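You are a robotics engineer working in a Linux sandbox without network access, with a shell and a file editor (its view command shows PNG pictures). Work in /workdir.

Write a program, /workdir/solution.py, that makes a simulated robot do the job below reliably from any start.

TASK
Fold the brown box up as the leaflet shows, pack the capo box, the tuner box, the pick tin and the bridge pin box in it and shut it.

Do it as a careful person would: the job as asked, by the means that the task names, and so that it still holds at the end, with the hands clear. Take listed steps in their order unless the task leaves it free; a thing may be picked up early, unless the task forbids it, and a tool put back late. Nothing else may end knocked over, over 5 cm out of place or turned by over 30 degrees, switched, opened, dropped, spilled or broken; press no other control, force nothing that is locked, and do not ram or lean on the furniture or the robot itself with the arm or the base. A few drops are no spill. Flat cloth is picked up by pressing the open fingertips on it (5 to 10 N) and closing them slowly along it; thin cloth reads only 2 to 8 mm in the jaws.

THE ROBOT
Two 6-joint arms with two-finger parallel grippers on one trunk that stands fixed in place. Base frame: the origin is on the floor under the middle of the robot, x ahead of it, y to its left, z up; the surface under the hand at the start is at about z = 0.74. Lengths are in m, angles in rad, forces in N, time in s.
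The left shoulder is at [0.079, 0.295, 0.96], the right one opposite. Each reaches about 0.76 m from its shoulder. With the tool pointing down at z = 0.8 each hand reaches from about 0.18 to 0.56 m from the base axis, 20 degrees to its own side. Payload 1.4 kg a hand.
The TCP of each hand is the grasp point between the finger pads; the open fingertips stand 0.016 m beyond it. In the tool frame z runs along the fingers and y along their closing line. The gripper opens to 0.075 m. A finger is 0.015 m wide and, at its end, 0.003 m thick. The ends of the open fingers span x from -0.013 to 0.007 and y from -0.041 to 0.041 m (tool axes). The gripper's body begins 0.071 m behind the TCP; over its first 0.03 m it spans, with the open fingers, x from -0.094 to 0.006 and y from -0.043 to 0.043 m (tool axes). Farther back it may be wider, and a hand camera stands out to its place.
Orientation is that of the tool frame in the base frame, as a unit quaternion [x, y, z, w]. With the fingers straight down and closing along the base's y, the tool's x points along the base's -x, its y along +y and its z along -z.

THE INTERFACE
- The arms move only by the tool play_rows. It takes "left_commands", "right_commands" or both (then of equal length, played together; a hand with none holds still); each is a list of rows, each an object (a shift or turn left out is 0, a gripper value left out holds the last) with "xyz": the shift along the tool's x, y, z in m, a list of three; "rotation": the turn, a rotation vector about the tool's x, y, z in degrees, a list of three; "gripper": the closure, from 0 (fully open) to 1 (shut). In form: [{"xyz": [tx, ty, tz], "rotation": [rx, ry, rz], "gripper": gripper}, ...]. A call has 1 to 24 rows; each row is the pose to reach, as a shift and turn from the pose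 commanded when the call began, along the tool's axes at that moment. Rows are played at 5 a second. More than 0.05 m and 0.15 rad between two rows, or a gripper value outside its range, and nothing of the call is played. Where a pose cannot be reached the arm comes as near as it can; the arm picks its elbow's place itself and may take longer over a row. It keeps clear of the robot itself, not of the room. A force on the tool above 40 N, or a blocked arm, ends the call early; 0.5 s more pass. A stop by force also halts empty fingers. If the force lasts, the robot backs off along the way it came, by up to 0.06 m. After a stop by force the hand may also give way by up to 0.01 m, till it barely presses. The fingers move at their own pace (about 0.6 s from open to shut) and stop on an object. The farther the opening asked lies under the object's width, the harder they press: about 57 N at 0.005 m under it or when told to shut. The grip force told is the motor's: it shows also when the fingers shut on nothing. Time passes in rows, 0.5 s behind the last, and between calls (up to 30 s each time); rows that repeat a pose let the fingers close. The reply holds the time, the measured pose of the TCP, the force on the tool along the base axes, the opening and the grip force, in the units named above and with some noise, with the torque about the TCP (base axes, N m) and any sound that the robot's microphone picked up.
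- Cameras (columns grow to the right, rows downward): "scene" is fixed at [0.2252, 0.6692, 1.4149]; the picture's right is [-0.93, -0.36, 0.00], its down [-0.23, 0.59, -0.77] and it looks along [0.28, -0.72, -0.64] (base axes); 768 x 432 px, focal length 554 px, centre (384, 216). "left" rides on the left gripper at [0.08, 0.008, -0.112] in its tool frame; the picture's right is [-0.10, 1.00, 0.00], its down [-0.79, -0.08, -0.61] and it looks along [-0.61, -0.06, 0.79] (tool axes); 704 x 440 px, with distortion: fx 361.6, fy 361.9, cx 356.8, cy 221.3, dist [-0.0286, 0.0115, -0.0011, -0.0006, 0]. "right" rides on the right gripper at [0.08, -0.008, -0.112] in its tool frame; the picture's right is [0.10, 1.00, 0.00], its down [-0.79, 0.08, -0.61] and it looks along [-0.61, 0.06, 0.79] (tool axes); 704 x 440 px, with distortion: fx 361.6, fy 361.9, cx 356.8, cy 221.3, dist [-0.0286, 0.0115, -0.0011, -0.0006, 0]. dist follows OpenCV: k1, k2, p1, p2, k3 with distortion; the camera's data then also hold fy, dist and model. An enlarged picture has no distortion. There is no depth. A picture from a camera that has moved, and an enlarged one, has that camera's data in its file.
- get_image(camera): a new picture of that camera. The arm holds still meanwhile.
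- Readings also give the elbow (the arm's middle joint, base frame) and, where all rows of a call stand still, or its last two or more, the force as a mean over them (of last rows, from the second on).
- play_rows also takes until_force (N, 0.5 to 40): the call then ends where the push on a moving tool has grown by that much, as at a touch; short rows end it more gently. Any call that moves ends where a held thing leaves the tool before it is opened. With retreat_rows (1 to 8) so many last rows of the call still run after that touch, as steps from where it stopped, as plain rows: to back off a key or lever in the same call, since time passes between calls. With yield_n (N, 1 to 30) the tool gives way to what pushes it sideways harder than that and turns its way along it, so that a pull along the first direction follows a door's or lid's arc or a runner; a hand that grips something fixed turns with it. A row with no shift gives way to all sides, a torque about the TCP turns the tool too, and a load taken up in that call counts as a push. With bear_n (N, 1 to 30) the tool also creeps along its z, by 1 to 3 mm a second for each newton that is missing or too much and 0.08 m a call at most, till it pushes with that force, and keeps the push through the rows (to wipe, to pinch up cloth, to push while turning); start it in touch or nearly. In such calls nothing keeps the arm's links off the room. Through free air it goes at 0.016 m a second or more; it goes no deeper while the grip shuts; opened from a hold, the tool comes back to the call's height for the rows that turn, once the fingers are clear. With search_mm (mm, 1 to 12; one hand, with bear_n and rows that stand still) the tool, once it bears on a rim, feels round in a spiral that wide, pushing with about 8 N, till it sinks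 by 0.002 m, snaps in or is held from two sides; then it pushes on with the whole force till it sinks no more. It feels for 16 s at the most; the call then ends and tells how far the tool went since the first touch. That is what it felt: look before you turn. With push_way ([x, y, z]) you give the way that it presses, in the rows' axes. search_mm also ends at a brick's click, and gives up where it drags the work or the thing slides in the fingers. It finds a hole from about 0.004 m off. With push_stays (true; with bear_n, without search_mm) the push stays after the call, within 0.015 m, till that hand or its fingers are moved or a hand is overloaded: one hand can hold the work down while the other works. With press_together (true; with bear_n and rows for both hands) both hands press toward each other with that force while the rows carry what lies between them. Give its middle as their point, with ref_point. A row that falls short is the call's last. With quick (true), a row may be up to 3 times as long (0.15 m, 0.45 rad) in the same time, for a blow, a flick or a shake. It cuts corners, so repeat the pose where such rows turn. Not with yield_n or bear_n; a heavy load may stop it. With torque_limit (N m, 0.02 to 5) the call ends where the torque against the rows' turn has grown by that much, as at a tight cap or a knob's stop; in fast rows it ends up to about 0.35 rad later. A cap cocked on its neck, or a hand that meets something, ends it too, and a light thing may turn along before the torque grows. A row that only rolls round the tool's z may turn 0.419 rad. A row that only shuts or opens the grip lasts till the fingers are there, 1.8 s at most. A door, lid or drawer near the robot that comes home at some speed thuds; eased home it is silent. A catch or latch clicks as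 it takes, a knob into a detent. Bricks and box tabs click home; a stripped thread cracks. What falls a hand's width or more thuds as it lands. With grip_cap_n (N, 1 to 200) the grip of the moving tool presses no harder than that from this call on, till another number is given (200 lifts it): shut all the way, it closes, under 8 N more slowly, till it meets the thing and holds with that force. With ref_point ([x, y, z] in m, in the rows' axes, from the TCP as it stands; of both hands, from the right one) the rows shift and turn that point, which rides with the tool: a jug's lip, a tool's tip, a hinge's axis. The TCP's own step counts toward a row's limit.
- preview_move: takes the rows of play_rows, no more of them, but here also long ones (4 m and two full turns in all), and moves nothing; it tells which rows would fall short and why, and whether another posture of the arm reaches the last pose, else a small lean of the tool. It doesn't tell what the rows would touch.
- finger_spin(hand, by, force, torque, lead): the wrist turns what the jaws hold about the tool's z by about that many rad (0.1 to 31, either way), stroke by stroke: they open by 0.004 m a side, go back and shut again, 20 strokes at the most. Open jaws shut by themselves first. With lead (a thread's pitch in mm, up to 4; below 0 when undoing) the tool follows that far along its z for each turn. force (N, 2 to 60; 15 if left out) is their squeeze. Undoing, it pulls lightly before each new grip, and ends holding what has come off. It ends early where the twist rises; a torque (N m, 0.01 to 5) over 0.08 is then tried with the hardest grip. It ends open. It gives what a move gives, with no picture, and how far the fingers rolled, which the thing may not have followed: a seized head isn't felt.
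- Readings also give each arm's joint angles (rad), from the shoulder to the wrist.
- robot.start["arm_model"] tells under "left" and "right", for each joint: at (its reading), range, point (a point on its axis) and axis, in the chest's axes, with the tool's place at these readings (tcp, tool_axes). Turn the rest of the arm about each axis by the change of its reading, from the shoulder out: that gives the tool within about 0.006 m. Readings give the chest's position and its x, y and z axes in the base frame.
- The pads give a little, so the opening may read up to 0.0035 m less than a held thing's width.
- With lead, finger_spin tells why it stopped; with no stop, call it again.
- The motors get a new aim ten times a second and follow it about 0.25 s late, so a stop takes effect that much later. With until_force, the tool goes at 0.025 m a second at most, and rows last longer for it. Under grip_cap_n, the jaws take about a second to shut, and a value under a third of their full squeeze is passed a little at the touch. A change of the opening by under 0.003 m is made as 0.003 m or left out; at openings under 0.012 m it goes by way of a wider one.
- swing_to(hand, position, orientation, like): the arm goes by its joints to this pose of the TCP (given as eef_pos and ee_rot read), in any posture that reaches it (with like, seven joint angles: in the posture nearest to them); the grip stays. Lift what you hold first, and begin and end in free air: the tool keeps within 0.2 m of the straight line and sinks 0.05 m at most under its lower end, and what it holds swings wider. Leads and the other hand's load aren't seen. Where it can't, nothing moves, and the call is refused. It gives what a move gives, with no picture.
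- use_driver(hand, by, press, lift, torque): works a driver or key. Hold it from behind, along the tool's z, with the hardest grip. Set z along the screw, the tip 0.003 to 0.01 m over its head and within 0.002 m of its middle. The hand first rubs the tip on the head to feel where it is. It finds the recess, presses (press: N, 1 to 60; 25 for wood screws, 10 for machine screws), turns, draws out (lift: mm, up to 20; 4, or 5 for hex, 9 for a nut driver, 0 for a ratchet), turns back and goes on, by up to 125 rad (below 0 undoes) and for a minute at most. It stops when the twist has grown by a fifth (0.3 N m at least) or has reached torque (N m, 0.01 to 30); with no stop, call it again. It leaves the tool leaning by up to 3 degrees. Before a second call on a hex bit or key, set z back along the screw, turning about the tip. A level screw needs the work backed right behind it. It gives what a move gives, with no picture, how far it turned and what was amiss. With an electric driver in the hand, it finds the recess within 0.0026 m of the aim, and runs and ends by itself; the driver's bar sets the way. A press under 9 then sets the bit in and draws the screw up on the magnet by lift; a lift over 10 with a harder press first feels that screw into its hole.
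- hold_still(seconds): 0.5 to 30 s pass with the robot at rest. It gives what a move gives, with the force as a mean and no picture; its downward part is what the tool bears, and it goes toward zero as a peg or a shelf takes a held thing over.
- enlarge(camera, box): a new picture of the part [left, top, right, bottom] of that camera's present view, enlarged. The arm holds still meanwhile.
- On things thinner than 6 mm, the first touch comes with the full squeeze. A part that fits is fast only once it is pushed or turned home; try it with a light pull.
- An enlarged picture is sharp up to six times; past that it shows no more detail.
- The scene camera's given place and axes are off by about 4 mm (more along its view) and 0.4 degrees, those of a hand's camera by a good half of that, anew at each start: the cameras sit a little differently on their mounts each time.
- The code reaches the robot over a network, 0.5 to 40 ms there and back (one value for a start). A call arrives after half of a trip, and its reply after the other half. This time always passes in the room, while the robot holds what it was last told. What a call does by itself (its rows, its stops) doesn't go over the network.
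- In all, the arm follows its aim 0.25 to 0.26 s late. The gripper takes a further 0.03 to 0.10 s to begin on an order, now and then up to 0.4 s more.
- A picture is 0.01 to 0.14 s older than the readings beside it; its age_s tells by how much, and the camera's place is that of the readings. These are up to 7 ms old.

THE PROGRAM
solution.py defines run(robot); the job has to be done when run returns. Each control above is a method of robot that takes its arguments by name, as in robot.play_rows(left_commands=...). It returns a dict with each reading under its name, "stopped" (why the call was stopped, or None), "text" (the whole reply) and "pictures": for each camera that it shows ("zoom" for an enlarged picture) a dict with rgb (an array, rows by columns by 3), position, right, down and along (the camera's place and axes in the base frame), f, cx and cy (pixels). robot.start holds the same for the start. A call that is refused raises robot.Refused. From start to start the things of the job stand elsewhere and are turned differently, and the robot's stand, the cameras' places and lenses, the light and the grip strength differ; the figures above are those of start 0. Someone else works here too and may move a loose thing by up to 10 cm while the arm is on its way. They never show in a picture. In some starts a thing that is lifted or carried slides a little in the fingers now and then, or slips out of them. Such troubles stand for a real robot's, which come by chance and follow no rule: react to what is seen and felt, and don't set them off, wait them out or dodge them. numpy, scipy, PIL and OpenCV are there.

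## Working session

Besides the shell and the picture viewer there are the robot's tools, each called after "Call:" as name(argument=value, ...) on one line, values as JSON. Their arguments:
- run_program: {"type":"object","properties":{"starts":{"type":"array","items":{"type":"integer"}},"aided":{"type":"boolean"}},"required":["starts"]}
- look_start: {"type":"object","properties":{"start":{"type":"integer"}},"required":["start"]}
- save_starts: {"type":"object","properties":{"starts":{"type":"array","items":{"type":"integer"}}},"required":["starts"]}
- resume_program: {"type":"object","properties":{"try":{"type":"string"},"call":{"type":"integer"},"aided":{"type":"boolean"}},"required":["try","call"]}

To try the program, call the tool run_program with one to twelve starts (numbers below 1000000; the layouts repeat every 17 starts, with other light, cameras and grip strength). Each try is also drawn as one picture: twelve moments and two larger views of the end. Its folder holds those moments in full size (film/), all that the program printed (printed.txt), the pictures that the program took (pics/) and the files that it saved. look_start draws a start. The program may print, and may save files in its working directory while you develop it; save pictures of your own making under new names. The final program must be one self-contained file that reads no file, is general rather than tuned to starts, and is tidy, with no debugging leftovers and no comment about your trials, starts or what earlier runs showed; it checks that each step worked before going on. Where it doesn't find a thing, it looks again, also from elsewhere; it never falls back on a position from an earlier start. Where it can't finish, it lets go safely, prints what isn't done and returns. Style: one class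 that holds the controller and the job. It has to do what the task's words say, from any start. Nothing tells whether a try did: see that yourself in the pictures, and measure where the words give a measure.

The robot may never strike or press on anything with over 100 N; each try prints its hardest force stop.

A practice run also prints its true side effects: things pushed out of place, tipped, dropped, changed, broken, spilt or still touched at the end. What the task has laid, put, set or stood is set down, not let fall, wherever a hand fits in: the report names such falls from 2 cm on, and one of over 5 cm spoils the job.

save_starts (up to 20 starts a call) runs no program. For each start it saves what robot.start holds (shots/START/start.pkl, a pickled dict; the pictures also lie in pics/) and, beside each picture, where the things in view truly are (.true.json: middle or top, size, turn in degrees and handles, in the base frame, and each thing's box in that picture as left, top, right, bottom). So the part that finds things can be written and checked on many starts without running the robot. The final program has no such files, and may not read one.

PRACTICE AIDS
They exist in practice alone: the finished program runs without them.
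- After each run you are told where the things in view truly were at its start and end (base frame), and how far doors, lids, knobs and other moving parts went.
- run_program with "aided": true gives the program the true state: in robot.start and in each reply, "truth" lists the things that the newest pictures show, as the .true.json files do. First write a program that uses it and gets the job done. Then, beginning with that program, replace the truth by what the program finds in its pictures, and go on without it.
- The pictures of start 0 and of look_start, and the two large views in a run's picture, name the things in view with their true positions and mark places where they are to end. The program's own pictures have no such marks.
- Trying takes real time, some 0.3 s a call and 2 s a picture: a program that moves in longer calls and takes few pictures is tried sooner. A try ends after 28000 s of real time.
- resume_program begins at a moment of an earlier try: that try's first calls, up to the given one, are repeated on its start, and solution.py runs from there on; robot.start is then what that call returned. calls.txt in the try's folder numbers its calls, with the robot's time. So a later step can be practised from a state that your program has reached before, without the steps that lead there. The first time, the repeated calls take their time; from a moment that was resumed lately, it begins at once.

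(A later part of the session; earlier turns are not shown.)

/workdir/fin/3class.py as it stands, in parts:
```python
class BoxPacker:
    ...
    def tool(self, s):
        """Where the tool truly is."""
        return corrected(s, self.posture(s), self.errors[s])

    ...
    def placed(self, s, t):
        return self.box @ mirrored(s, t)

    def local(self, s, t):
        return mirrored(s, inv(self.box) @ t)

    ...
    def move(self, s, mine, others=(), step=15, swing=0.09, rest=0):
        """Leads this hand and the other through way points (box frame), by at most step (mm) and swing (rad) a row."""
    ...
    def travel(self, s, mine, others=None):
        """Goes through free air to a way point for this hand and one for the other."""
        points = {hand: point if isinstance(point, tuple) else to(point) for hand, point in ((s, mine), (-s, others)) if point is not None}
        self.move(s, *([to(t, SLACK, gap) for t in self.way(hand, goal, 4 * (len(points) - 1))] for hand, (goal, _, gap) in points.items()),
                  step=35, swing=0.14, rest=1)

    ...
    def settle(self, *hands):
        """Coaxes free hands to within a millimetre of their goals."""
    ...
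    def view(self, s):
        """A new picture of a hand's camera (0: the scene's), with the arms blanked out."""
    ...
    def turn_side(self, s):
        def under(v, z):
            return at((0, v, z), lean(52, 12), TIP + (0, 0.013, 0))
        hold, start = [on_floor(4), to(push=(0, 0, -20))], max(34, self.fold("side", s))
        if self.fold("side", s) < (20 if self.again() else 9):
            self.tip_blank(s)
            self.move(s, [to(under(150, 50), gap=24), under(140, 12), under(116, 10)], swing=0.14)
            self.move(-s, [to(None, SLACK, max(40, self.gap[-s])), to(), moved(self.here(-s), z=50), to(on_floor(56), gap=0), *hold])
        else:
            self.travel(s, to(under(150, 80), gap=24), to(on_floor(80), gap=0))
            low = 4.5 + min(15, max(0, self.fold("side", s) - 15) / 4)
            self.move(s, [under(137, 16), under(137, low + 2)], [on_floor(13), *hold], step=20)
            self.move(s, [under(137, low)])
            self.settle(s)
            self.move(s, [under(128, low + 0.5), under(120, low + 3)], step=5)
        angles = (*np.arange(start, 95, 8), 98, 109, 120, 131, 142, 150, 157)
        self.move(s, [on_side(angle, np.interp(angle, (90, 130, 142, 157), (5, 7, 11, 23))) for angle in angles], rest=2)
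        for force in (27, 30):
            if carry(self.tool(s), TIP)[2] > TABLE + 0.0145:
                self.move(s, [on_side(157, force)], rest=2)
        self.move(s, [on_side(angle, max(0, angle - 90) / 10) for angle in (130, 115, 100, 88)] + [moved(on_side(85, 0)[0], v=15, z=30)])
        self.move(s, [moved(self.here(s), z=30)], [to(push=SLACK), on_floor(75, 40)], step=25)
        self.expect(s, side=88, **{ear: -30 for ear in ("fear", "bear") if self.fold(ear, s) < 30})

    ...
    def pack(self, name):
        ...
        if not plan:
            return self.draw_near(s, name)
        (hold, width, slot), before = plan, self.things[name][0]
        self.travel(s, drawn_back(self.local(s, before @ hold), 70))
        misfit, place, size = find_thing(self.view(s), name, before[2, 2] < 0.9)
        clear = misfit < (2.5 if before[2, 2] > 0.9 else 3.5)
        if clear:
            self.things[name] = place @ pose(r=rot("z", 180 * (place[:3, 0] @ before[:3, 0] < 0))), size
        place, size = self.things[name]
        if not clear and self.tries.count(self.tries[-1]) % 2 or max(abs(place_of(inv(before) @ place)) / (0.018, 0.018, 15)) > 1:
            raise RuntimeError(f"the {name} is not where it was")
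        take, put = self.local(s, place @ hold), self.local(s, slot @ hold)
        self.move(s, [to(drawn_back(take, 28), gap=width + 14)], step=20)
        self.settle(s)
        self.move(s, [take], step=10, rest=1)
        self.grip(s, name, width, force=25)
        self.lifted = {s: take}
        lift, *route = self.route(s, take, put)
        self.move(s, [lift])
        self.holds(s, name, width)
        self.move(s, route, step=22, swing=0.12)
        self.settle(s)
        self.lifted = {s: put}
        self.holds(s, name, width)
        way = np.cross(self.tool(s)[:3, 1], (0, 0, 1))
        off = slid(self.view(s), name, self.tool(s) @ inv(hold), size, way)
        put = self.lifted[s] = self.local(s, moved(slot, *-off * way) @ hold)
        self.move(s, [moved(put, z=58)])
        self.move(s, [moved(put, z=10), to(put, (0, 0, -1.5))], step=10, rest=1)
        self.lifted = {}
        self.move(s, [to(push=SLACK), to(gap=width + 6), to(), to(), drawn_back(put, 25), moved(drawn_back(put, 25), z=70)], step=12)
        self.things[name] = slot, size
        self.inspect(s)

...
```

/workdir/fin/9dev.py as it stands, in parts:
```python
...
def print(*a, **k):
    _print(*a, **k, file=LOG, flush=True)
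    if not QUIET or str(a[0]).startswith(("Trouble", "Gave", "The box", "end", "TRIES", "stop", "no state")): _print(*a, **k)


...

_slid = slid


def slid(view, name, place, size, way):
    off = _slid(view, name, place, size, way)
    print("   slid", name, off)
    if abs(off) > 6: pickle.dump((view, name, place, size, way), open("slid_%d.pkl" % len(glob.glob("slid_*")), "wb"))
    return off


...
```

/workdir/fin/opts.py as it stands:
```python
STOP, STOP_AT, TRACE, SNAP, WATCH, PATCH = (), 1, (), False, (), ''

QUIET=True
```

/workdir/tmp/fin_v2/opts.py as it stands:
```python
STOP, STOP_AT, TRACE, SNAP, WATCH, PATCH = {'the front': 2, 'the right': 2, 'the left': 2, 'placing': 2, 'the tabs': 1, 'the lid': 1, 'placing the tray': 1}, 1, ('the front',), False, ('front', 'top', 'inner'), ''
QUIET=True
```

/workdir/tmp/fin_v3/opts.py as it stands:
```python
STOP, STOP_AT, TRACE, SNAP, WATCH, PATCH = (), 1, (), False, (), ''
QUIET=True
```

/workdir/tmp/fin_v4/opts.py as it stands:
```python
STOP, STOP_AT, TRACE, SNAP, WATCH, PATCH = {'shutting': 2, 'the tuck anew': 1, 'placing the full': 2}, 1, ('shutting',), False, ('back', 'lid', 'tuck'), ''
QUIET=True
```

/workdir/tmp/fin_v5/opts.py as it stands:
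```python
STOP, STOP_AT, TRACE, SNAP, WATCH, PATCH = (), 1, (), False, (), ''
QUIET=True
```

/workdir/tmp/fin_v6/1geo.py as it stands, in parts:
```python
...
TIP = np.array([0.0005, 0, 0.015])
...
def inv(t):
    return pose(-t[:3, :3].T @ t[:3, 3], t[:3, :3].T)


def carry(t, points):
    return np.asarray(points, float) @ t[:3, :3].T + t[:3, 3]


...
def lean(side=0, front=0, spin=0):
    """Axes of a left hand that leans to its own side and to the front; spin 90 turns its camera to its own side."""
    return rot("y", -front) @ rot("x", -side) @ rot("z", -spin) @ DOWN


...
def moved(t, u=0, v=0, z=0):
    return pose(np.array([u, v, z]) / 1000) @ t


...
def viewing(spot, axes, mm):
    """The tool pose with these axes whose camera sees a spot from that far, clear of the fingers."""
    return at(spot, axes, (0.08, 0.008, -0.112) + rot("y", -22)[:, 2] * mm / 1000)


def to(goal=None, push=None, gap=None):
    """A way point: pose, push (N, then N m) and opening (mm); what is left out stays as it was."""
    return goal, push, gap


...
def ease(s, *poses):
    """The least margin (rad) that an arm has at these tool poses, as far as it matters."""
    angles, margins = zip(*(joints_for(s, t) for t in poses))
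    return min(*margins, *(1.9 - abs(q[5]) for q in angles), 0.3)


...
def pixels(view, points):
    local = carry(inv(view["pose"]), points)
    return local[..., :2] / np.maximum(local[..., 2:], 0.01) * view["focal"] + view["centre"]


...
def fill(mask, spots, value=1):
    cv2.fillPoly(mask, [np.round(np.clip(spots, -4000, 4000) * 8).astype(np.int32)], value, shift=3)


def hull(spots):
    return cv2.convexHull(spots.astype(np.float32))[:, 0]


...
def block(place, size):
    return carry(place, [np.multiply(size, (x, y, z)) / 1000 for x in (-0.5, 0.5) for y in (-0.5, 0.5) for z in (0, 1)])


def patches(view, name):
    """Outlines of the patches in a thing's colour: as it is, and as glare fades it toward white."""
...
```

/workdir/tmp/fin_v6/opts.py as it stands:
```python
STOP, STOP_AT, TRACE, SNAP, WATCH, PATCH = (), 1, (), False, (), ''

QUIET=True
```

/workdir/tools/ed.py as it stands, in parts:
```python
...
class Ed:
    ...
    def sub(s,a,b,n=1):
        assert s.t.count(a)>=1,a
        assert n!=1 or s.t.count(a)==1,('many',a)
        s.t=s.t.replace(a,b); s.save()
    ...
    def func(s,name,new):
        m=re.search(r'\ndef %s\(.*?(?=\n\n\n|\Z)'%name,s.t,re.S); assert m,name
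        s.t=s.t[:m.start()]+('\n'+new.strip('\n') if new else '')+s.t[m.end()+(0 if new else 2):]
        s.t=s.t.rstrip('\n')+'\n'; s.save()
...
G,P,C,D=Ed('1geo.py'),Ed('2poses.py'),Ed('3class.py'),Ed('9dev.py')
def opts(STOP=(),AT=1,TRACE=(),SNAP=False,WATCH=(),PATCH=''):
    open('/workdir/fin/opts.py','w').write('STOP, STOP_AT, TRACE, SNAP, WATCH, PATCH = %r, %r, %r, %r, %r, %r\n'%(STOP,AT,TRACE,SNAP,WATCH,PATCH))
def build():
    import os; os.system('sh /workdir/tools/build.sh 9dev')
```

View /workdir/tmp/m.png

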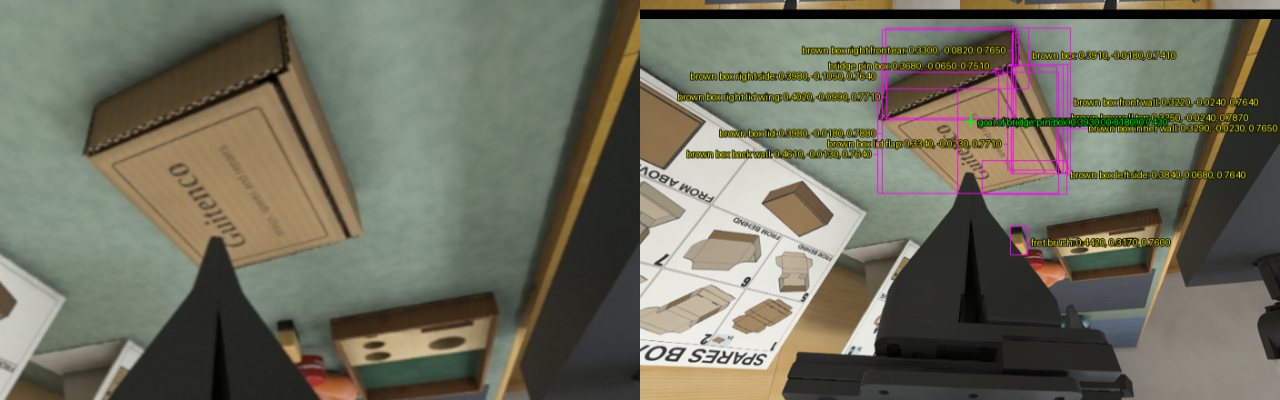

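```bash
cd /workdir && cat > tmp/e.py <<'E'
import sys; sys.path.insert(0,'/workdir/tools')
from ed import *
opts(PATCH='''
p=packer
c=[]
for side in (0,10,20,30):
  for front in (-30,-20,-10,0):
    for spin in (100,115,130):
      t=viewing((69,50,20), lean(side,front,spin), 230)
      if ease(-1,p.placed(-1,t))>0.05 and carry(t,TIP)[2]>0.07: c.append((carry(t,(0.08,0.008,-0.112))[0],t))
t=max(c,key=lambda a:a[0])
print(t[0])
p.travel(-1,to(t[1],gap=70))
p.view(-1)
raise SystemExit("stop")
'''.replace("p.placed","packer.placed"))
open('/workdir/fin/opts.py','a').write("\nQUIET=False\n")
build()
E
python3 tmp/e.py; ls runs/146_start96/; grep -ho "[LR]bear=[0-9]*" <(grep -h "^end" runs/1[34]*/log.txt | grep "back=8[78]") | sort | uniq -c
```

```text
calls.txt
film
film.png
log.txt
pics
printed.txt
solution.py
state_108_207.70.pkl
state_121_239.10.pkl
state_139_276.90.pkl
state_172_328.00.pkl
state_181_340.50.pkl
state_197_371.30.pkl
state_225_410.30.pkl
state_251_447.00.pkl
state_263_469.50.pkl
state_275_489.70.pkl
state_302_521.70.pkl
state_321_550.60.pkl
state_337_571.10.pkl
state_351_591.20.pkl
state_380_628.30.pkl
state_405_665.50.pkl
state_432_701.10.pkl
state_461_741.90.pkl
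state_46_77.30.pkl
state_68_129.10.pkl
state_86_163.20.pkl
state_95_176.30.pkl
     26 Lbear=89
     21 Rbear=89
```

Call:
resume_program(try="146_start96", call=461, aided=true)

```text
start 96: the program ran to its end; ended at 744 s after 2 calls; force stops 0; side effects: none; picture: runs/147_start96/film.png
truly, at the start (base frame, m): brown box middle [0.366, -0.052, 0.741], turned -80.0 degrees; capo box middle [0.281, 0.149, 0.749], turned 98.0 degrees; brown box inside top [0.367, -0.051, 0.743], turned -80.0 degrees; tuner box middle [0.563, -0.176, 0.749], turned 177.0 degrees; pick tin middle [0.574, 0.168, 0.748], turned 11.0 degrees; bridge pin box middle [0.342, -0.324, 0.748], turned 126.0 degrees; brown box right side middle [0.385, -0.159, 0.741], turned to 0.0 degrees (shut 90.0, open 0.0); brown box left side middle [0.347, 0.056, 0.741], turned to 0.0 degrees (shut 90.0, open 0.0); brown box right front ear middle [0.292, -0.175, 0.741], turned to -0.0 degrees (shut 90.0, open 0.0); brown box left front ear middle [0.254, 0.039, 0.741], turned to -0.0 degrees (shut 90.0, open 0.0); brown box left back ear middle [0.437, 0.071, 0.741], turned to 0.0 degrees (shut 90.0, open 0.0); brown box right back ear middle [0.474, -0.143, 0.741], turned to 0.0 degrees (shut 90.0, open 0.0); power plug middle [0.36, -0.391, 0.746], turned -90.0 degrees; brown box front wall middle [0.275, -0.067, 0.741], turned to -0.0 degrees (shut 90.0, open 0.0); brown box wall top middle [0.25, -0.072, 0.741], turned to -0.0 degrees (shut 90.0, open 0.0); brown box back wall middle [0.456, -0.036, 0.741], turned to -0.0 degrees (shut 90.0, open 0.0)
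truly, at the end (base frame, m): brown box middle [0.391, -0.018, 0.741], turned -86.0 degrees; capo box middle [0.36, 0.012, 0.752], turned 95.0 degrees; brown box inside top [0.393, -0.018, 0.743], turned -86.0 degrees; tuner box middle [0.414, -0.053, 0.752], turned -86.0 degrees; pick tin middle [0.41, 0.024, 0.751], turned -85.0 degrees; brown box right back ear middle [0.462, -0.074, 0.764], turned to 89.3 degrees (shut 90.0, open 0.0); brown box left lid wing middle [0.389, 0.064, 0.771], turned to 90.2 degrees (shut 90.0, open 0.0); brown box left back ear middle [0.452, 0.048, 0.764], turned to 89.3 degrees (shut 90.0, open 0.0); brown box lid middle [0.398, -0.018, 0.788], turned to 91.9 degrees (shut 90.0, open 0.0); brown box left side middle [0.384, 0.068, 0.764], turned to 89.0 degrees (shut 90.0, open 0.0); brown box right lid wing middle [0.402, -0.099, 0.771], turned to 90.9 degrees (shut 90.0, open 0.0); brown box right side middle [0.398, -0.105, 0.764], turned to 89.0 degrees (shut 90.0, open 0.0); brown box back wall middle [0.461, -0.013, 0.764], turned to 87.1 degrees (shut 90.0, open 0.0); brown box left front ear middle [0.321, 0.035, 0.764], turned to 89.6 degrees (shut 90.0, open 0.0); brown box wall top middle [0.325, -0.024, 0.787], turned to 83.3 degrees (shut 90.0, open 0.0); brown box lid flap middle [0.334, -0.023, 0.771], turned to 87.5 degrees (shut 90.0, open 0.0)
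truly, parts that move: brown box right side turns from 90 (shut) to 0 (open) degrees: 0 at the start, 0 to 159.7 on the way, 89 at the end; brown box left side turns from 90 (shut) to 0 (open) degrees: 0 at the start, 0 to 160.6 on the way, 89 at the end; brown box right front ear turns from 90 (shut) to 0 (open) degrees: -0 at the start, -74.2 to 157.6 on the way, 89.6 at the end; brown box left front ear turns from 90 (shut) to 0 (open) degrees: -0 at the start, -77.8 to 163.8 on the way, 89.6 at the end; brown box left back ear turns from 90 (shut) to 0 (open) degrees: 0 at the start, -77.8 to 169.6 on the way, 89.3 at the end; brown box right back ear turns from 90 (shut) to 0 (open) degrees: 0 at the start, -74.2 to 163.7 on the way, 89.3 at the end; brown box front wall turns from 90 (shut) to 0 (open) degrees: -0 at the start, -3.1 to 90.7 on the way, 89.4 at the end; brown box wall top turns from 90 (shut) to 0 (open) degrees: -0 at the start, -1.4 to 85 on the way, 83.3 at the end
state 146_start96/state_461_741.90.pkl
0.13501935119926572
stop
end c463 t=744 box 391 -18 z741 yaw 4 tilt 0 Rbear=89 Lwing=90 Lbear=89 lid=92 Lside=89 Rwing=91 Rside=89 back=87 Lfear=90 top=83
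TRIES {'packing the tuner box': 4} troubles ('packing the tuner box',)
```

```bash
cd /workdir && for k in 92 94; do sed -n '/== packing/,$p' runs/146_start$k/log.txt | grep -v "inspect\|previews\|look\[" | cut -c1-130 | sed -n 5,24p; echo; done; grep -n "look\[" runs/146_start92/log.txt | tail -8 | cut -c1-40
```

```text
== packing the tuner box 
   found right [ 299. -234.   97.] (62, 40, 18) true [ 301. -233.  749.  -83.    0.]
   plan width 40 tool z [ 0.34  0.   -0.94] slot [ 23. -37.  90.] z 3
Trouble with packing the tuner box: the tuner box is not in the right hand
== packing the tuner box 
   found right [ 265. -219.   94.] (62, 18, 40) true [ 269. -217.  760.  -88.   90.]
   plan width 18 tool z [ 0.26  0.   -0.97] slot [ 23. -37.  90.] z 3
   slid tuner box 0
== packing the tuner box 
   found right [419. -29.  93.] (62, 18, 40) true [419. -33. 763. -88.  90.]
== packing the pick tin 
   found left [498. 222. -35.] (55, 40, 16) true [501. 218. 748. -35.   0.]
   plan width 40 tool z [ 0.34  0.   -0.94] slot [ 23.  40. -90.] z 3
   slid pick tin 2
== packing the bridge pin box 
   found right [ 482. -231.  132.] (50, 36, 16) true [ 485. -235.  748.  132.    0.]
   plan width 50 tool z [-0.   -0.09 -1.  ] slot [-26. -43.  90.] z 3
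   slid bridge pin box 0
== shutting the lid -1
The box is folded, packed and shut.

== packing the tuner box 
   found right [ 565. -193.   42.] (62, 40, 18) true [ 573. -188.  749. -138.    0.]
   plan width 40 tool z [ 0.34  0.   -0.94] slot [ 23. -37.  90.] z 3
   slid tuner box 2
== packing the pick tin 
   found left [456. 197.  87.] (55, 40, 16) true [458. 199. 748.  88.   0.]
   plan width 40 tool z [-0.34  0.   -0.94] slot [23. 41. 90.] z 3
Trouble with packing the pick tin: the pick tin is not in the left hand
== packing the pick tin 
   found left [493. 124.  96.] (55, 40, 16) true [497. 125. 748.  96.   0.]
== packing the pick tin 
   found left [425. 155.  92.] (55, 40, 16) true [427. 157. 748.  93.   0.]
   plan width 40 tool z [-0.34  0.   -0.94] slot [23. 41. 90.] z 3
   slid pick tin -2
== packing the bridge pin box 
   found right [ 291. -222.   26.] (50, 36, 16) true [ 299. -219.  748. -154.    0.]
   plan width 36 tool z [ 0.  0. -1.] slot [-26. -43.  90.] z 3
   slid bridge pin box 0
== shutting the lid +1
The box is folded, packed and shut.

36:  look[295] t=539 box 397 10 2 off -2
43:  look[319] t=569 box 395 10 2 off -3
49:  look[342] t=597 box 397 11 2 off -1
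57:  look[369] t=629 box 396 9 2 off -2 
60:  look[374] t=637 box 396 9 2 off -2 
69:  look[404] t=675 box 396 10 2 off -2
79:  look[434] t=714 box 395 10 2 off -3
81:  look[465] t=756 box 391 11 1 off -2
```

```bash
cd /workdir && cat > tmp/e.py <<'E'
import sys; sys.path.insert(0,'/workdir/tools')
from ed import *
G.func('slid','''def matches(view, name, places, size):
    """How well (0 to 1) a thing's patch in a picture agrees with its lying at each of these places."""
    def area(spots):
        mask = np.zeros(view["free"].shape, np.uint8)
        fill(mask, spots)
        return mask * view["free"] > 0
    seen = [area(spots) for spots in patches(view, name) if cv2.contourArea(spots) > 1000]
    shadows = [area(hull(pixels(view, block(place, size)))) for place in places]
    return np.array([max([(patch & shadow).sum() / (1 + (patch | shadow).sum()) for patch in seen], default=0) for shadow in shadows])
''')
C.sub('''        place, size = self.things[name]
        if not clear and self.tries.count(self.tries[-1]) % 2 or max(''','''        (place, size), wary = self.things[name], self.tries.count(self.tries[-1]) % 2
        if wary and not clear or max(''')
C.sub('''        self.settle(s)
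        self.move(s, [take], step=10, rest=1)
''','''        self.settle(s)
        if wary and matches(self.view(s), name, [place], size)[0] < 0.55:
            raise RuntimeError(f"the {name} is not between the fingers")
        self.move(s, [take], step=10, rest=1)
''')
C.sub('''        way = np.cross(self.tool(s)[:3, 1], (0, 0, 1))
        off = slid(self.view(s), name, self.tool(s) @ inv(hold), size, way)
        put = self.lifted[s] = self.local(s, moved(slot, *-off * way) @ hold)
        self.move(s, [moved(put, z=58)])
''','''        slides = np.outer(np.arange(-36, 37, 2), np.cross(self.tool(s)[:3, 1], (0, 0, 1)))  # how it may have slid in the jaws
        shares = matches(self.view(s), name, [moved(self.tool(s) @ inv(hold), *slide) for slide in slides], size)
        if shares.max() > 0.65:
            put = self.lifted[s] = self.local(s, moved(slot, *-slides[shares.argmax()]) @ hold)
            self.move(s, [moved(put, z=58)])
''')
D.sub('''_slid = slid


def slid(view, name, place, size, way):
    off = _slid(view, name, place, size, way)
    print("   slid", name, off)
    if abs(off) > 6: pickle.dump((view, name, place, size, way), open("slid_%d.pkl" % len(glob.glob("slid_*")), "wb"))
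    return off
''','''_matches = matches


def matches(view, name, places, size):
    shares = _matches(view, name, places, size)
    if len(places) > 1: print("   slid", name, "share %.2f" % shares.max(), 2 * shares.argmax() - 36)
    else: print("   under", name, "%.2f" % shares[0])
    return shares
''')
opts(STOP=["shutting"])
open('/workdir/fin/opts.py','a').write("\nQUIET=False\n")
build()
E
python3 tmp/e.py; grep -n "def pack" -A42 fin/3class.py | head -50
```

```text
796:    def pack(self, name):
797-        """Takes a thing, carries it low to the box, sets it down on the floor and looks that it lies there."""
798-        s = self.find(name)
799-        if self.packed(name):
800-            return
801-        plan = self.plan(s, name)
802-        if not plan:
803-            return self.draw_near(s, name)
804-        (hold, width, slot), before = plan, self.things[name][0]
805-        self.travel(s, drawn_back(self.local(s, before @ hold), 70))
806-        misfit, place, size = find_thing(self.view(s), name, before[2, 2] < 0.9)
807-        clear = misfit < (2.5 if before[2, 2] > 0.9 else 3.5)
808-        if clear:
809-            self.things[name] = place @ pose(r=rot("z", 180 * (place[:3, 0] @ before[:3, 0] < 0))), size
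810-        (place, size), wary = self.things[name], self.tries.count(self.tries[-1]) % 2
811-        if wary and not clear or max(abs(place_of(inv(before) @ place)) / (0.018, 0.018, 15)) > 1:
812-            raise RuntimeError(f"the {name} is not where it was")
813-        take, put = self.local(s, place @ hold), self.local(s, slot @ hold)
814-        self.move(s, [to(drawn_back(take, 28), gap=width + 14)], step=20)
815-        self.settle(s)
816-        if wary and matches(self.view(s), name, [place], size)[0] < 0.55:
817-            raise RuntimeError(f"the {name} is not between the fingers")
818-        self.move(s, [take], step=10, rest=1)
819-        self.grip(s, name, width, force=25)
820-        self.lifted = {s: take}
821-        lift, *route = self.route(s, take, put)
822-        self.move(s, [lift])
823-        self.holds(s, name, width)
824-        self.move(s, route, step=22, swing=0.12)
825-        self.settle(s)
826-        self.lifted = {s: put}
827-        self.holds(s, name, width)
828-        slides = np.outer(np.arange(-36, 37, 2), np.cross(self.tool(s)[:3, 1], (0, 0, 1)))  # how it may have slid in the jaws
829-        shares = matches(self.view(s), name, [moved(self.tool(s) @ inv(hold), *slide) for slide in slides], size)
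830-        if shares.max() > 0.65:
831-            put = self.lifted[s] = self.local(s, moved(slot, *-slides[shares.argmax()]) @ hold)
832-            self.move(s, [moved(put, z=58)])
833-        self.move(s, [moved(put, z=10), to(put, (0, 0, -1.5))], step=10, rest=1)
834-        self.lifted = {}
835-        self.move(s, [to(push=SLACK), to(gap=width + 6), to(), to(), drawn_back(put, 25), moved(drawn_back(put, 25), z=70)], step=12)
836-        self.things[name] = slot, size
837-        self.inspect(s)
838-
--
850:    def packed(self, name):
851-        """Whether a thing lies in the box, clear of tuck, wings and lid; what juts out at the back, the back wall will push in."""
852-        if name not in self.things:
853-            return False
854-        corners = 1000 * carry(inv(self.box), block(*self.things[name]))
855-        return bool(np.all((corners > (-55, -80, -9)) & (corners < (64 + 8 * self.tries.count(f"packing the {name}"), 80, 42))))
```

Call:
resume_program(try="146_start92", call=319, aided=true)

```text
start 92: the program ran to its end; ended at 713 s after 135 calls; force stops 0; side effects: none; picture: runs/148_start92/film.png
truly, at the start (base frame, m): brown box middle [0.432, 0.007, 0.741], turned -76.0 degrees; capo box middle [0.38, 0.234, 0.749], turned 122.0 degrees; brown box inside top [0.434, 0.007, 0.743], turned -76.0 degrees; tuner box middle [0.301, -0.233, 0.749], turned -83.0 degrees; pick tin middle [0.501, 0.218, 0.748], turned -35.0 degrees; bridge pin box middle [0.485, -0.235, 0.748], turned 132.0 degrees; brown box right front ear middle [0.367, -0.122, 0.741], turned to -0.0 degrees (shut 90.0, open 0.0); brown box right side middle [0.459, -0.099, 0.741], turned to 0.0 degrees (shut 90.0, open 0.0); brown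 box wall top middle [0.318, -0.022, 0.741], turned to -0.0 degrees (shut 90.0, open 0.0); brown box front wall middle [0.343, -0.016, 0.741], turned to -0.0 degrees (shut 90.0, open 0.0); brown box inner wall middle [0.294, -0.028, 0.741], turned to 0.0 degrees (shut 90.0, open 0.0); care case middle [0.337, 0.517, 0.756], turned -90.0 degrees; power plug middle [0.41, -0.341, 0.746], turned -90.0 degrees; power lead middle [0.302, -0.362, 0.743]; brown box right back ear middle [0.547, -0.077, 0.741], turned to 0.0 degrees (shut 90.0, open 0.0); power plug middle [0.41, -0.383, 0.746], turned -90.0 degrees
truly, at the end (base frame, m): brown box middle [0.398, 0.007, 0.741], turned -88.0 degrees; capo box middle [0.368, 0.046, 0.752], turned 92.0 degrees; brown box inside top [0.4, 0.007, 0.743], turned -88.0 degrees; tuner box middle [0.372, -0.034, 0.752], turned -89.0 degrees; pick tin middle [0.417, 0.049, 0.751], turned -89.0 degrees; bridge pin box middle [0.42, -0.037, 0.751], turned -88.0 degrees; brown box left lid wing middle [0.498, 0.092, 0.837], turned to 89.3 degrees (shut 90.0, open 0.0); brown box right lid wing middle [0.503, -0.073, 0.837], turned to 88.7 degrees (shut 90.0, open 0.0); brown box left side middle [0.396, 0.093, 0.764], turned to 89.4 degrees (shut 90.0, open 0.0); brown box right side middle [0.4, -0.08, 0.764], turned to 88.8 degrees (shut 90.0, open 0.0); brown box right front ear middle [0.334, -0.054, 0.765], turned to 89.6 degrees (shut 90.0, open 0.0); brown box left front ear middle [0.33, 0.063, 0.764], turned to 89.6 degrees (shut 90.0, open 0.0); brown box wall top middle [0.332, 0.005, 0.787], turned to 84.1 degrees (shut 90.0, open 0.0); brown box lid flap middle [0.518, 0.01, 0.908], turned to 49.1 degrees (shut 90.0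, open 0.0); brown box left back ear middle [0.463, 0.07, 0.764], turned to 86.5 degrees (shut 90.0, open 0.0); brown box right back ear middle [0.467, -0.053, 0.764], turned to 87.0 degrees (shut 90.0, open 0.0)
truly, parts that move: brown box right front ear turns from 90 (shut) to 0 (open) degrees: -0 at the start, -78 to 164.2 on the way, 89.6 at the end; brown box right side turns from 90 (shut) to 0 (open) degrees: 0 at the start, 0 to 160.7 on the way, 88.8 at the end; brown box wall top turns from 90 (shut) to 0 (open) degrees: -0 at the start, -1 to 85.4 on the way, 84.1 at the end; brown box front wall turns from 90 (shut) to 0 (open) degrees: -0 at the start, -4.2 to 90.7 on the way, 89.4 at the end; brown box inner wall turns from 90 (shut) to 0 (open) degrees: 0 at the start, -1.4 to 133.7 on the way, 94.9 at the end; brown box right back ear turns from 90 (shut) to 0 (open) degrees: 0 at the start, -77.9 to 170.5 on the way, 87 at the end; brown box left front ear turns from 90 (shut) to 0 (open) degrees: -0 at the start, -76.5 to 160 on the way, 89.6 at the end; brown box left side turns from 90 (shut) to 0 (open) degrees: 0 at the start, 0 to 160.2 on the way, 89.4 at the end
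state 146_start92/state_319_565.80.pkl
  look[319] t=569 box 395 11 2 off -3 4 -0 back=39 lid=43
== packing the tuner box 
   found right [ 299. -234.   97.] (62, 40, 18) true [ 301. -233.  749.  -83.    0.]
   previews 1
   plan width 40 tool z [ 0.34  0.   -0.94] slot [ 23. -37.  90.] z 3
   under tuner box 0.00
Trouble with packing the tuner box: the tuner box is not between the fingers
  look[341] t=593 box 395 9 2 off -3 2 -0 top=74(84) back=39 lid=43
== packing the tuner box 
   found right [ 244. -223.  102.] (62, 40, 18) true [ 246. -221.  749.  -80.    0.]
   previews 19
   plan width 62 tool z [ 0.  0. -1.] slot [-26. -37.  90.] z 3
   slid tuner box share 0.93 -2
   inspect capo box [-28.  42.  91.] True true [-29.  40.  12.  90.   0.]
   inspect tuner box [-26. -38.  91.] True true [-27. -40.  12.  89.   0.]
  look[386] t=630 box 396 9 2 off -2 2 -0 top=72(84) back=36 lid=43
== packing the pick tin 
   found left [499. 222. -34.] (55, 40, 16) true [501. 218. 748. -35.   0.]
   previews 1
   plan width 40 tool z [ 0.17  0.   -0.98] slot [ 23.  40. -90.] z 3
   under pick tin 0.90
   slid pick tin share 0.89 0
   inspect capo box [-27.  41.  90.] True true [-29.  40.  12.  90.   0.]
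   inspect tuner box [-26. -39.  90.] True true [-27. -40.  12.  89.   0.]
   inspect pick tin [21. 42. 89.] True true [20. 41. 11. 89.  0.]
  look[416] t=667 box 396 10 2 off -2 3 -0 top=70(84) back=36 lid=43
== packing the bridge pin box 
   found right [ 484. -231.  132.] (50, 36, 16) true [ 485. -235.  748.  132.    0.]
   previews 1
   plan width 36 tool z [-0.17  0.   -0.98] slot [ 23. -43. -90.] z 3
   under bridge pin box 0.93
   slid bridge pin box share 0.90 0
   inspect capo box [-28.  40.  91.] True true [-29.  40.  12.  90.   0.]
   inspect tuner box [-26. -41.  90.] True true [-27. -40.  12.  89.   0.]
   inspect pick tin [21. 41. 90.] True true [20. 41. 11. 89.  0.]
   inspect bridge pin box [ 22. -45.  91.] True true [ 20. -45.  11.  90.   0.]
  look[451] t=713 box 396 10 2 off -2 3 -0 top=68(84) back=36 lid=43
stop before shutting the lid
end c454 t=713 box 398 7 z741 yaw 2 tilt 0 Lwing=89 Rwing=89 Lside=89 Rside=89 Rfear=90 Lfear=90 top=84 tuck=49 Lbear=86 Rbear=87
TRIES {'the right side': 2, 'packing the tuner box': 2} troubles ('packing the tuner box',)
```

```bash
cd /workdir && cat > tmp/e.py <<'E'
import sys; sys.path.insert(0,'/workdir/tools')
from ed import *
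opts()
open('/workdir/fin/opts.py','a').write("\nQUIET=True\n")
build()
E
python3 tmp/e.py; cp -r fin tmp/fin_v7
```

```text
(no output)
```

Call:
run_program(starts=[98,99,100,101,102,103,104,105,106,107,108,109], aided=true)

```text
start 98: the program ran to its end; ended at 708 s after 435 calls; force stops 0; side effects: none; picture: runs/149_start98/film.png
truly, at the start (base frame, m): brown box middle [0.42, -0.018, 0.741], turned -93.0 degrees; capo box middle [0.454, 0.197, 0.749], turned -116.0 degrees; brown box inside top [0.422, -0.018, 0.743], turned -93.0 degrees; tuner box middle [0.366, -0.22, 0.749], turned -70.0 degrees; pick tin middle [0.272, 0.278, 0.748], turned -90.0 degrees; bridge pin box middle [0.573, -0.241, 0.748], turned 158.0 degrees; brown box right front ear middle [0.32, -0.121, 0.741], turned to -0.0 degrees (shut 90.0, open 0.0); brown box right side middle [0.414, -0.127, 0.741], turned to 0.0 degrees (shut 90.0, open 0.0); brown box left front ear middle [0.332, 0.097, 0.741], turned to -0.0 degrees (shut 90.0, open 0.0); brown box right back ear middle [0.505, -0.132, 0.741], turned to 0.0 degrees (shut 90.0, open 0.0); brown box front wall middle [0.329, -0.012, 0.741], turned to -0.0 degrees (shut 90.0, open 0.0); power plug middle [0.41, -0.341, 0.746], turned -90.0 degrees; brown box wall top middle [0.303, -0.011, 0.741], turned to -0.0 degrees (shut 90.0, open 0.0); brown box inner wall middle [0.277, -0.009, 0.741], turned to 0.0 degrees (shut 90.0, open 0.0); power lead middle [0.302, -0.362, 0.743]; brown box left side middle [0.427, 0.091, 0.741], turned to 0.0 degrees (shut 90.0, open 0.0)
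truly, at the end (base frame, m): brown box middle [0.394, -0.011, 0.741], turned -91.0 degrees; brown box right lid wing middle [0.397, -0.093, 0.769], turned to 91.5 degrees (shut 90.0, open 0.0); brown box right side middle [0.393, -0.098, 0.764], turned to 89.4 degrees (shut 90.0, open 0.0); brown box left lid wing middle [0.401, 0.07, 0.769], turned to 92.8 degrees (shut 90.0, open 0.0); brown box left side middle [0.396, 0.075, 0.764], turned to 89.5 degrees (shut 90.0, open 0.0); brown box right front ear middle [0.328, -0.068, 0.764], turned to 89.6 degrees (shut 90.0, open 0.0); brown box left front ear middle [0.33, 0.048, 0.764], turned to 89.6 degrees (shut 90.0, open 0.0); brown box wall top middle [0.328, -0.01, 0.787], turned to 84.0 degrees (shut 90.0, open 0.0); brown box lid middle [0.402, -0.012, 0.786], turned to 93.3 degrees (shut 90.0, open 0.0); brown box lid flap middle [0.337, -0.01, 0.767], turned to 86.2 degrees (shut 90.0, open 0.0); brown box inner wall middle [0.332, -0.01, 0.765], turned to 95.0 degrees (shut 90.0, open 0.0); brown box front wall middle [0.325, -0.01, 0.764], turned to 89.4 degrees (shut 90.0, open 0.0); brown box back wall middle [0.465, -0.013, 0.764], turned to 87.2 degrees (shut 90.0, open 0.0); power lead middle [0.302, -0.362, 0.743]; fret brush middle [0.492, 0.367, 0.76], turned -6.0 degrees; graphite bottle middle [0.562, 0.347, 0.769], turned -90.0 degrees
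truly, parts that move: brown box right front ear turns from 90 (shut) to 0 (open) degrees: -0 at the start, -77.4 to 161.9 on the way, 89.6 at the end; brown box right side turns from 90 (shut) to 0 (open) degrees: 0 at the start, 0 to 160.6 on the way, 89.4 at the end; brown box left front ear turns from 90 (shut) to 0 (open) degrees: -0 at the start, -77.9 to 162.2 on the way, 89.6 at the end; brown box right back ear turns from 90 (shut) to 0 (open) degrees: 0 at the start, -77.3 to 170.1 on the way, 89.4 at the end; brown box front wall turns from 90 (shut) to 0 (open) degrees: -0 at the start, -4 to 90.7 on the way, 89.4 at the end; brown box wall top turns from 90 (shut) to 0 (open) degrees: -0 at the start, -1.1 to 85.8 on the way, 84 at the end; brown box inner wall turns from 90 (shut) to 0 (open) degrees: 0 at the start, -1.1 to 132.7 on the way, 95 at the end; brown box left side turns from 90 (shut) to 0 (open) degrees: 0 at the start, 0 to 160.7 on the way, 89.5 at the end
The box is folded, packed and shut.
end c435 t=708 box 394 -11 z741 yaw -1 tilt 0 Rwing=92 Rside=89 Lwing=93 Lside=90 Rfear=90 Lfear=90 top=84 lid=93 Rbear=89 Lbear=89 back=87
TRIES {} troubles ()

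start 99: the program ran to its end; ended at 714 s after 447 calls; force stops 0; side effects: none; picture: runs/149_start99/film.png
truly, at the start (base frame, m): brown box middle [0.381, -0.081, 0.741], turned -95.0 degrees; capo box middle [0.286, 0.107, 0.749], turned 12.0 degrees; brown box inside top [0.382, -0.081, 0.743], turned -95.0 degrees; tuner box middle [0.384, -0.309, 0.749], turned -147.0 degrees; pick tin middle [0.459, 0.148, 0.748], turned 17.0 degrees; bridge pin box middle [0.586, -0.276, 0.748], turned 151.0 degrees; brown box right side middle [0.372, -0.19, 0.741], turned to 0.0 degrees (shut 90.0, open 0.0); brown box left front ear middle [0.295, 0.035, 0.741], turned to -0.0 degrees (shut 90.0, open 0.0); brown box right front ear middle [0.278, -0.182, 0.741], turned to -0.0 degrees (shut 90.0, open 0.0); brown box left side middle [0.389, 0.028, 0.741], turned to 0.0 degrees (shut 90.0, open 0.0); brown box right back ear middle [0.463, -0.197, 0.741], turned to 0.0 degrees (shut 90.0, open 0.0); brown box front wall middle [0.289, -0.073, 0.741], turned to -0.0 degrees (shut 90.0, open 0.0); brown box wall top middle [0.263, -0.071, 0.741], turned to -0.0 degrees (shut 90.0, open 0.0); brown box inner wall middle [0.238, -0.069, 0.741], turned to 0.0 degrees (shut 90.0, open 0.0); brown box back wall middle [0.472, -0.088, 0.741], turned to -0.0 degrees (shut 90.0, open 0.0); brown box left back ear middle [0.48, 0.021, 0.741], turned to 0.0 degrees (shut 90.0, open 0.0)
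truly, at the end (base frame, m): brown box middle [0.386, -0.036, 0.741], turned -91.0 degrees; capo box middle [0.358, 0.001, 0.752], turned -90.0 degrees; brown box right lid wing middle [0.389, -0.118, 0.771], turned to 90.0 degrees (shut 90.0, open 0.0); brown box right side middle [0.385, -0.123, 0.764], turned to 89.5 degrees (shut 90.0, open 0.0); brown box left lid wing middle [0.392, 0.046, 0.771], turned to 88.5 degrees (shut 90.0, open 0.0); brown box left side middle [0.387, 0.051, 0.764], turned to 89.0 degrees (shut 90.0, open 0.0); brown box right front ear middle [0.32, -0.093, 0.764], turned to 89.6 degrees (shut 90.0, open 0.0); brown box left front ear middle [0.321, 0.023, 0.765], turned to 89.6 degrees (shut 90.0, open 0.0); brown box wall top middle [0.32, -0.035, 0.787], turned to 83.1 degrees (shut 90.0, open 0.0); brown box lid middle [0.394, -0.036, 0.788], turned to 91.7 degrees (shut 90.0, open 0.0); brown box lid flap middle [0.329, -0.035, 0.771], turned to 87.6 degrees (shut 90.0, open 0.0); brown box inner wall middle [0.324, -0.035, 0.765], turned to 95.9 degrees (shut 90.0, open 0.0); brown box front wall middle [0.317, -0.035, 0.764], turned to 89.4 degrees (shut 90.0, open 0.0); brown box back wall middle [0.457, -0.037, 0.764], turned to 87.1 degrees (shut 90.0, open 0.0); power plug middle [0.41, -0.391, 0.746], turned -90.0 degrees; power lead middle [0.302, -0.412, 0.743]
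truly, parts that move: brown box right side turns from 90 (shut) to 0 (open) degrees: 0 at the start, 0 to 159.9 on the way, 89.5 at the end; brown box left front ear turns from 90 (shut) to 0 (open) degrees: -0 at the start, -78.9 to 163.4 on the way, 89.6 at the end; brown box right front ear turns from 90 (shut) to 0 (open) degrees: -0 at the start, -75.1 to 159.3 on the way, 89.6 at the end; brown box left side turns from 90 (shut) to 0 (open) degrees: 0 at the start, 0 to 161 on the way, 89 at the end; brown box right back ear turns from 90 (shut) to 0 (open) degrees: 0 at the start, -75 to 166 on the way, 89.3 at the end; brown box front wall turns from 90 (shut) to 0 (open) degrees: -0 at the start, -5.1 to 90.7 on the way, 89.4 at the end; brown box wall top turns from 90 (shut) to 0 (open) degrees: -0 at the start, -1 to 84.5 on the way, 83.1 at the end; brown box inner wall turns from 90 (shut) to 0 (open) degrees: 0 at the start, -1.4 to 131.1 on the way, 95.9 at the end
The box is folded, packed and shut.
end c447 t=714 box 386 -36 z741 yaw -1 tilt 0 Rwing=90 Rside=90 Lwing=88 Lside=89 Rfear=90 Lfear=90 top=83 lid=92 Rbear=89 tuck=88 back=87
TRIES {} troubles ()

start 100: the program ran to its end; ended at 703 s after 451 calls; force stops 0; side effects: none; picture: runs/149_start100/film.png
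truly, at the start (base frame, m): brown box middle [0.355, -0.131, 0.741], turned -77.0 degrees; capo box middle [0.262, 0.133, 0.749], turned -15.0 degrees; brown box inside top [0.357, -0.131, 0.743], turned -77.0 degrees; tuner box middle [0.512, -0.297, 0.749], turned -10.0 degrees; pick tin middle [0.43, 0.118, 0.748], turned -121.0 degrees; bridge pin box middle [0.431, -0.319, 0.748], turned -94.0 degrees; brown box right side middle [0.38, -0.238, 0.741], turned to 0.0 degrees (shut 90.0, open 0.0); brown box right front ear middle [0.289, -0.259, 0.741], turned to -0.0 degrees (shut 90.0, open 0.0); brown box left front ear middle [0.238, -0.047, 0.741], turned to -0.0 degrees (shut 90.0, open 0.0); brown box left side middle [0.33, -0.025, 0.741], turned to 0.0 degrees (shut 90.0, open 0.0); brown box front wall middle [0.266, -0.153, 0.741], turned to -0.0 degrees (shut 90.0, open 0.0); brown box wall top middle [0.241, -0.159, 0.741], turned to -0.0 degrees (shut 90.0, open 0.0); brown box inner wall middle [0.216, -0.165, 0.741], turned to 0.0 degrees (shut 90.0, open 0.0); brown box right back ear middle [0.469, -0.216, 0.741], turned to 0.0 degrees (shut 90.0, open 0.0); brown box left back ear middle [0.419, -0.004, 0.741], turned to 0.0 degrees (shut 90.0, open 0.0); brown box back wall middle [0.444, -0.11, 0.741], turned to -0.0 degrees (shut 90.0, open 0.0)
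truly, at the end (base frame, m): brown box middle [0.388, -0.034, 0.741], turned -90.0 degrees; brown box right lid wing middle [0.392, -0.117, 0.771], turned to 88.0 degrees (shut 90.0, open 0.0); brown box right side middle [0.388, -0.121, 0.764], turned to 89.3 degrees (shut 90.0, open 0.0); brown box left lid wing middle [0.393, 0.048, 0.771], turned to 88.3 degrees (shut 90.0, open 0.0); brown box left side middle [0.389, 0.053, 0.764], turned to 89.0 degrees (shut 90.0, open 0.0); brown box right front ear middle [0.322, -0.092, 0.764], turned to 89.6 degrees (shut 90.0, open 0.0); brown box left front ear middle [0.323, 0.025, 0.764], turned to 89.6 degrees (shut 90.0, open 0.0); brown box wall top middle [0.322, -0.034, 0.787], turned to 83.1 degrees (shut 90.0, open 0.0); brown box lid middle [0.396, -0.034, 0.788], turned to 91.9 degrees (shut 90.0, open 0.0); brown box lid flap middle [0.331, -0.034, 0.771], turned to 87.4 degrees (shut 90.0, open 0.0); brown box inner wall middle [0.326, -0.034, 0.765], turned to 95.9 degrees (shut 90.0, open 0.0); brown box front wall middle [0.319, -0.034, 0.764], turned to 89.4 degrees (shut 90.0, open 0.0); brown box back wall middle [0.459, -0.035, 0.764], turned to 87.1 degrees (shut 90.0, open 0.0); fret brush middle [0.492, 0.267, 0.76], turned -6.0 degrees; graphite bottle middle [0.562, 0.247, 0.769], turned -90.0 degrees; wax pot middle [0.487, 0.357, 0.765], turned -90.0 degrees
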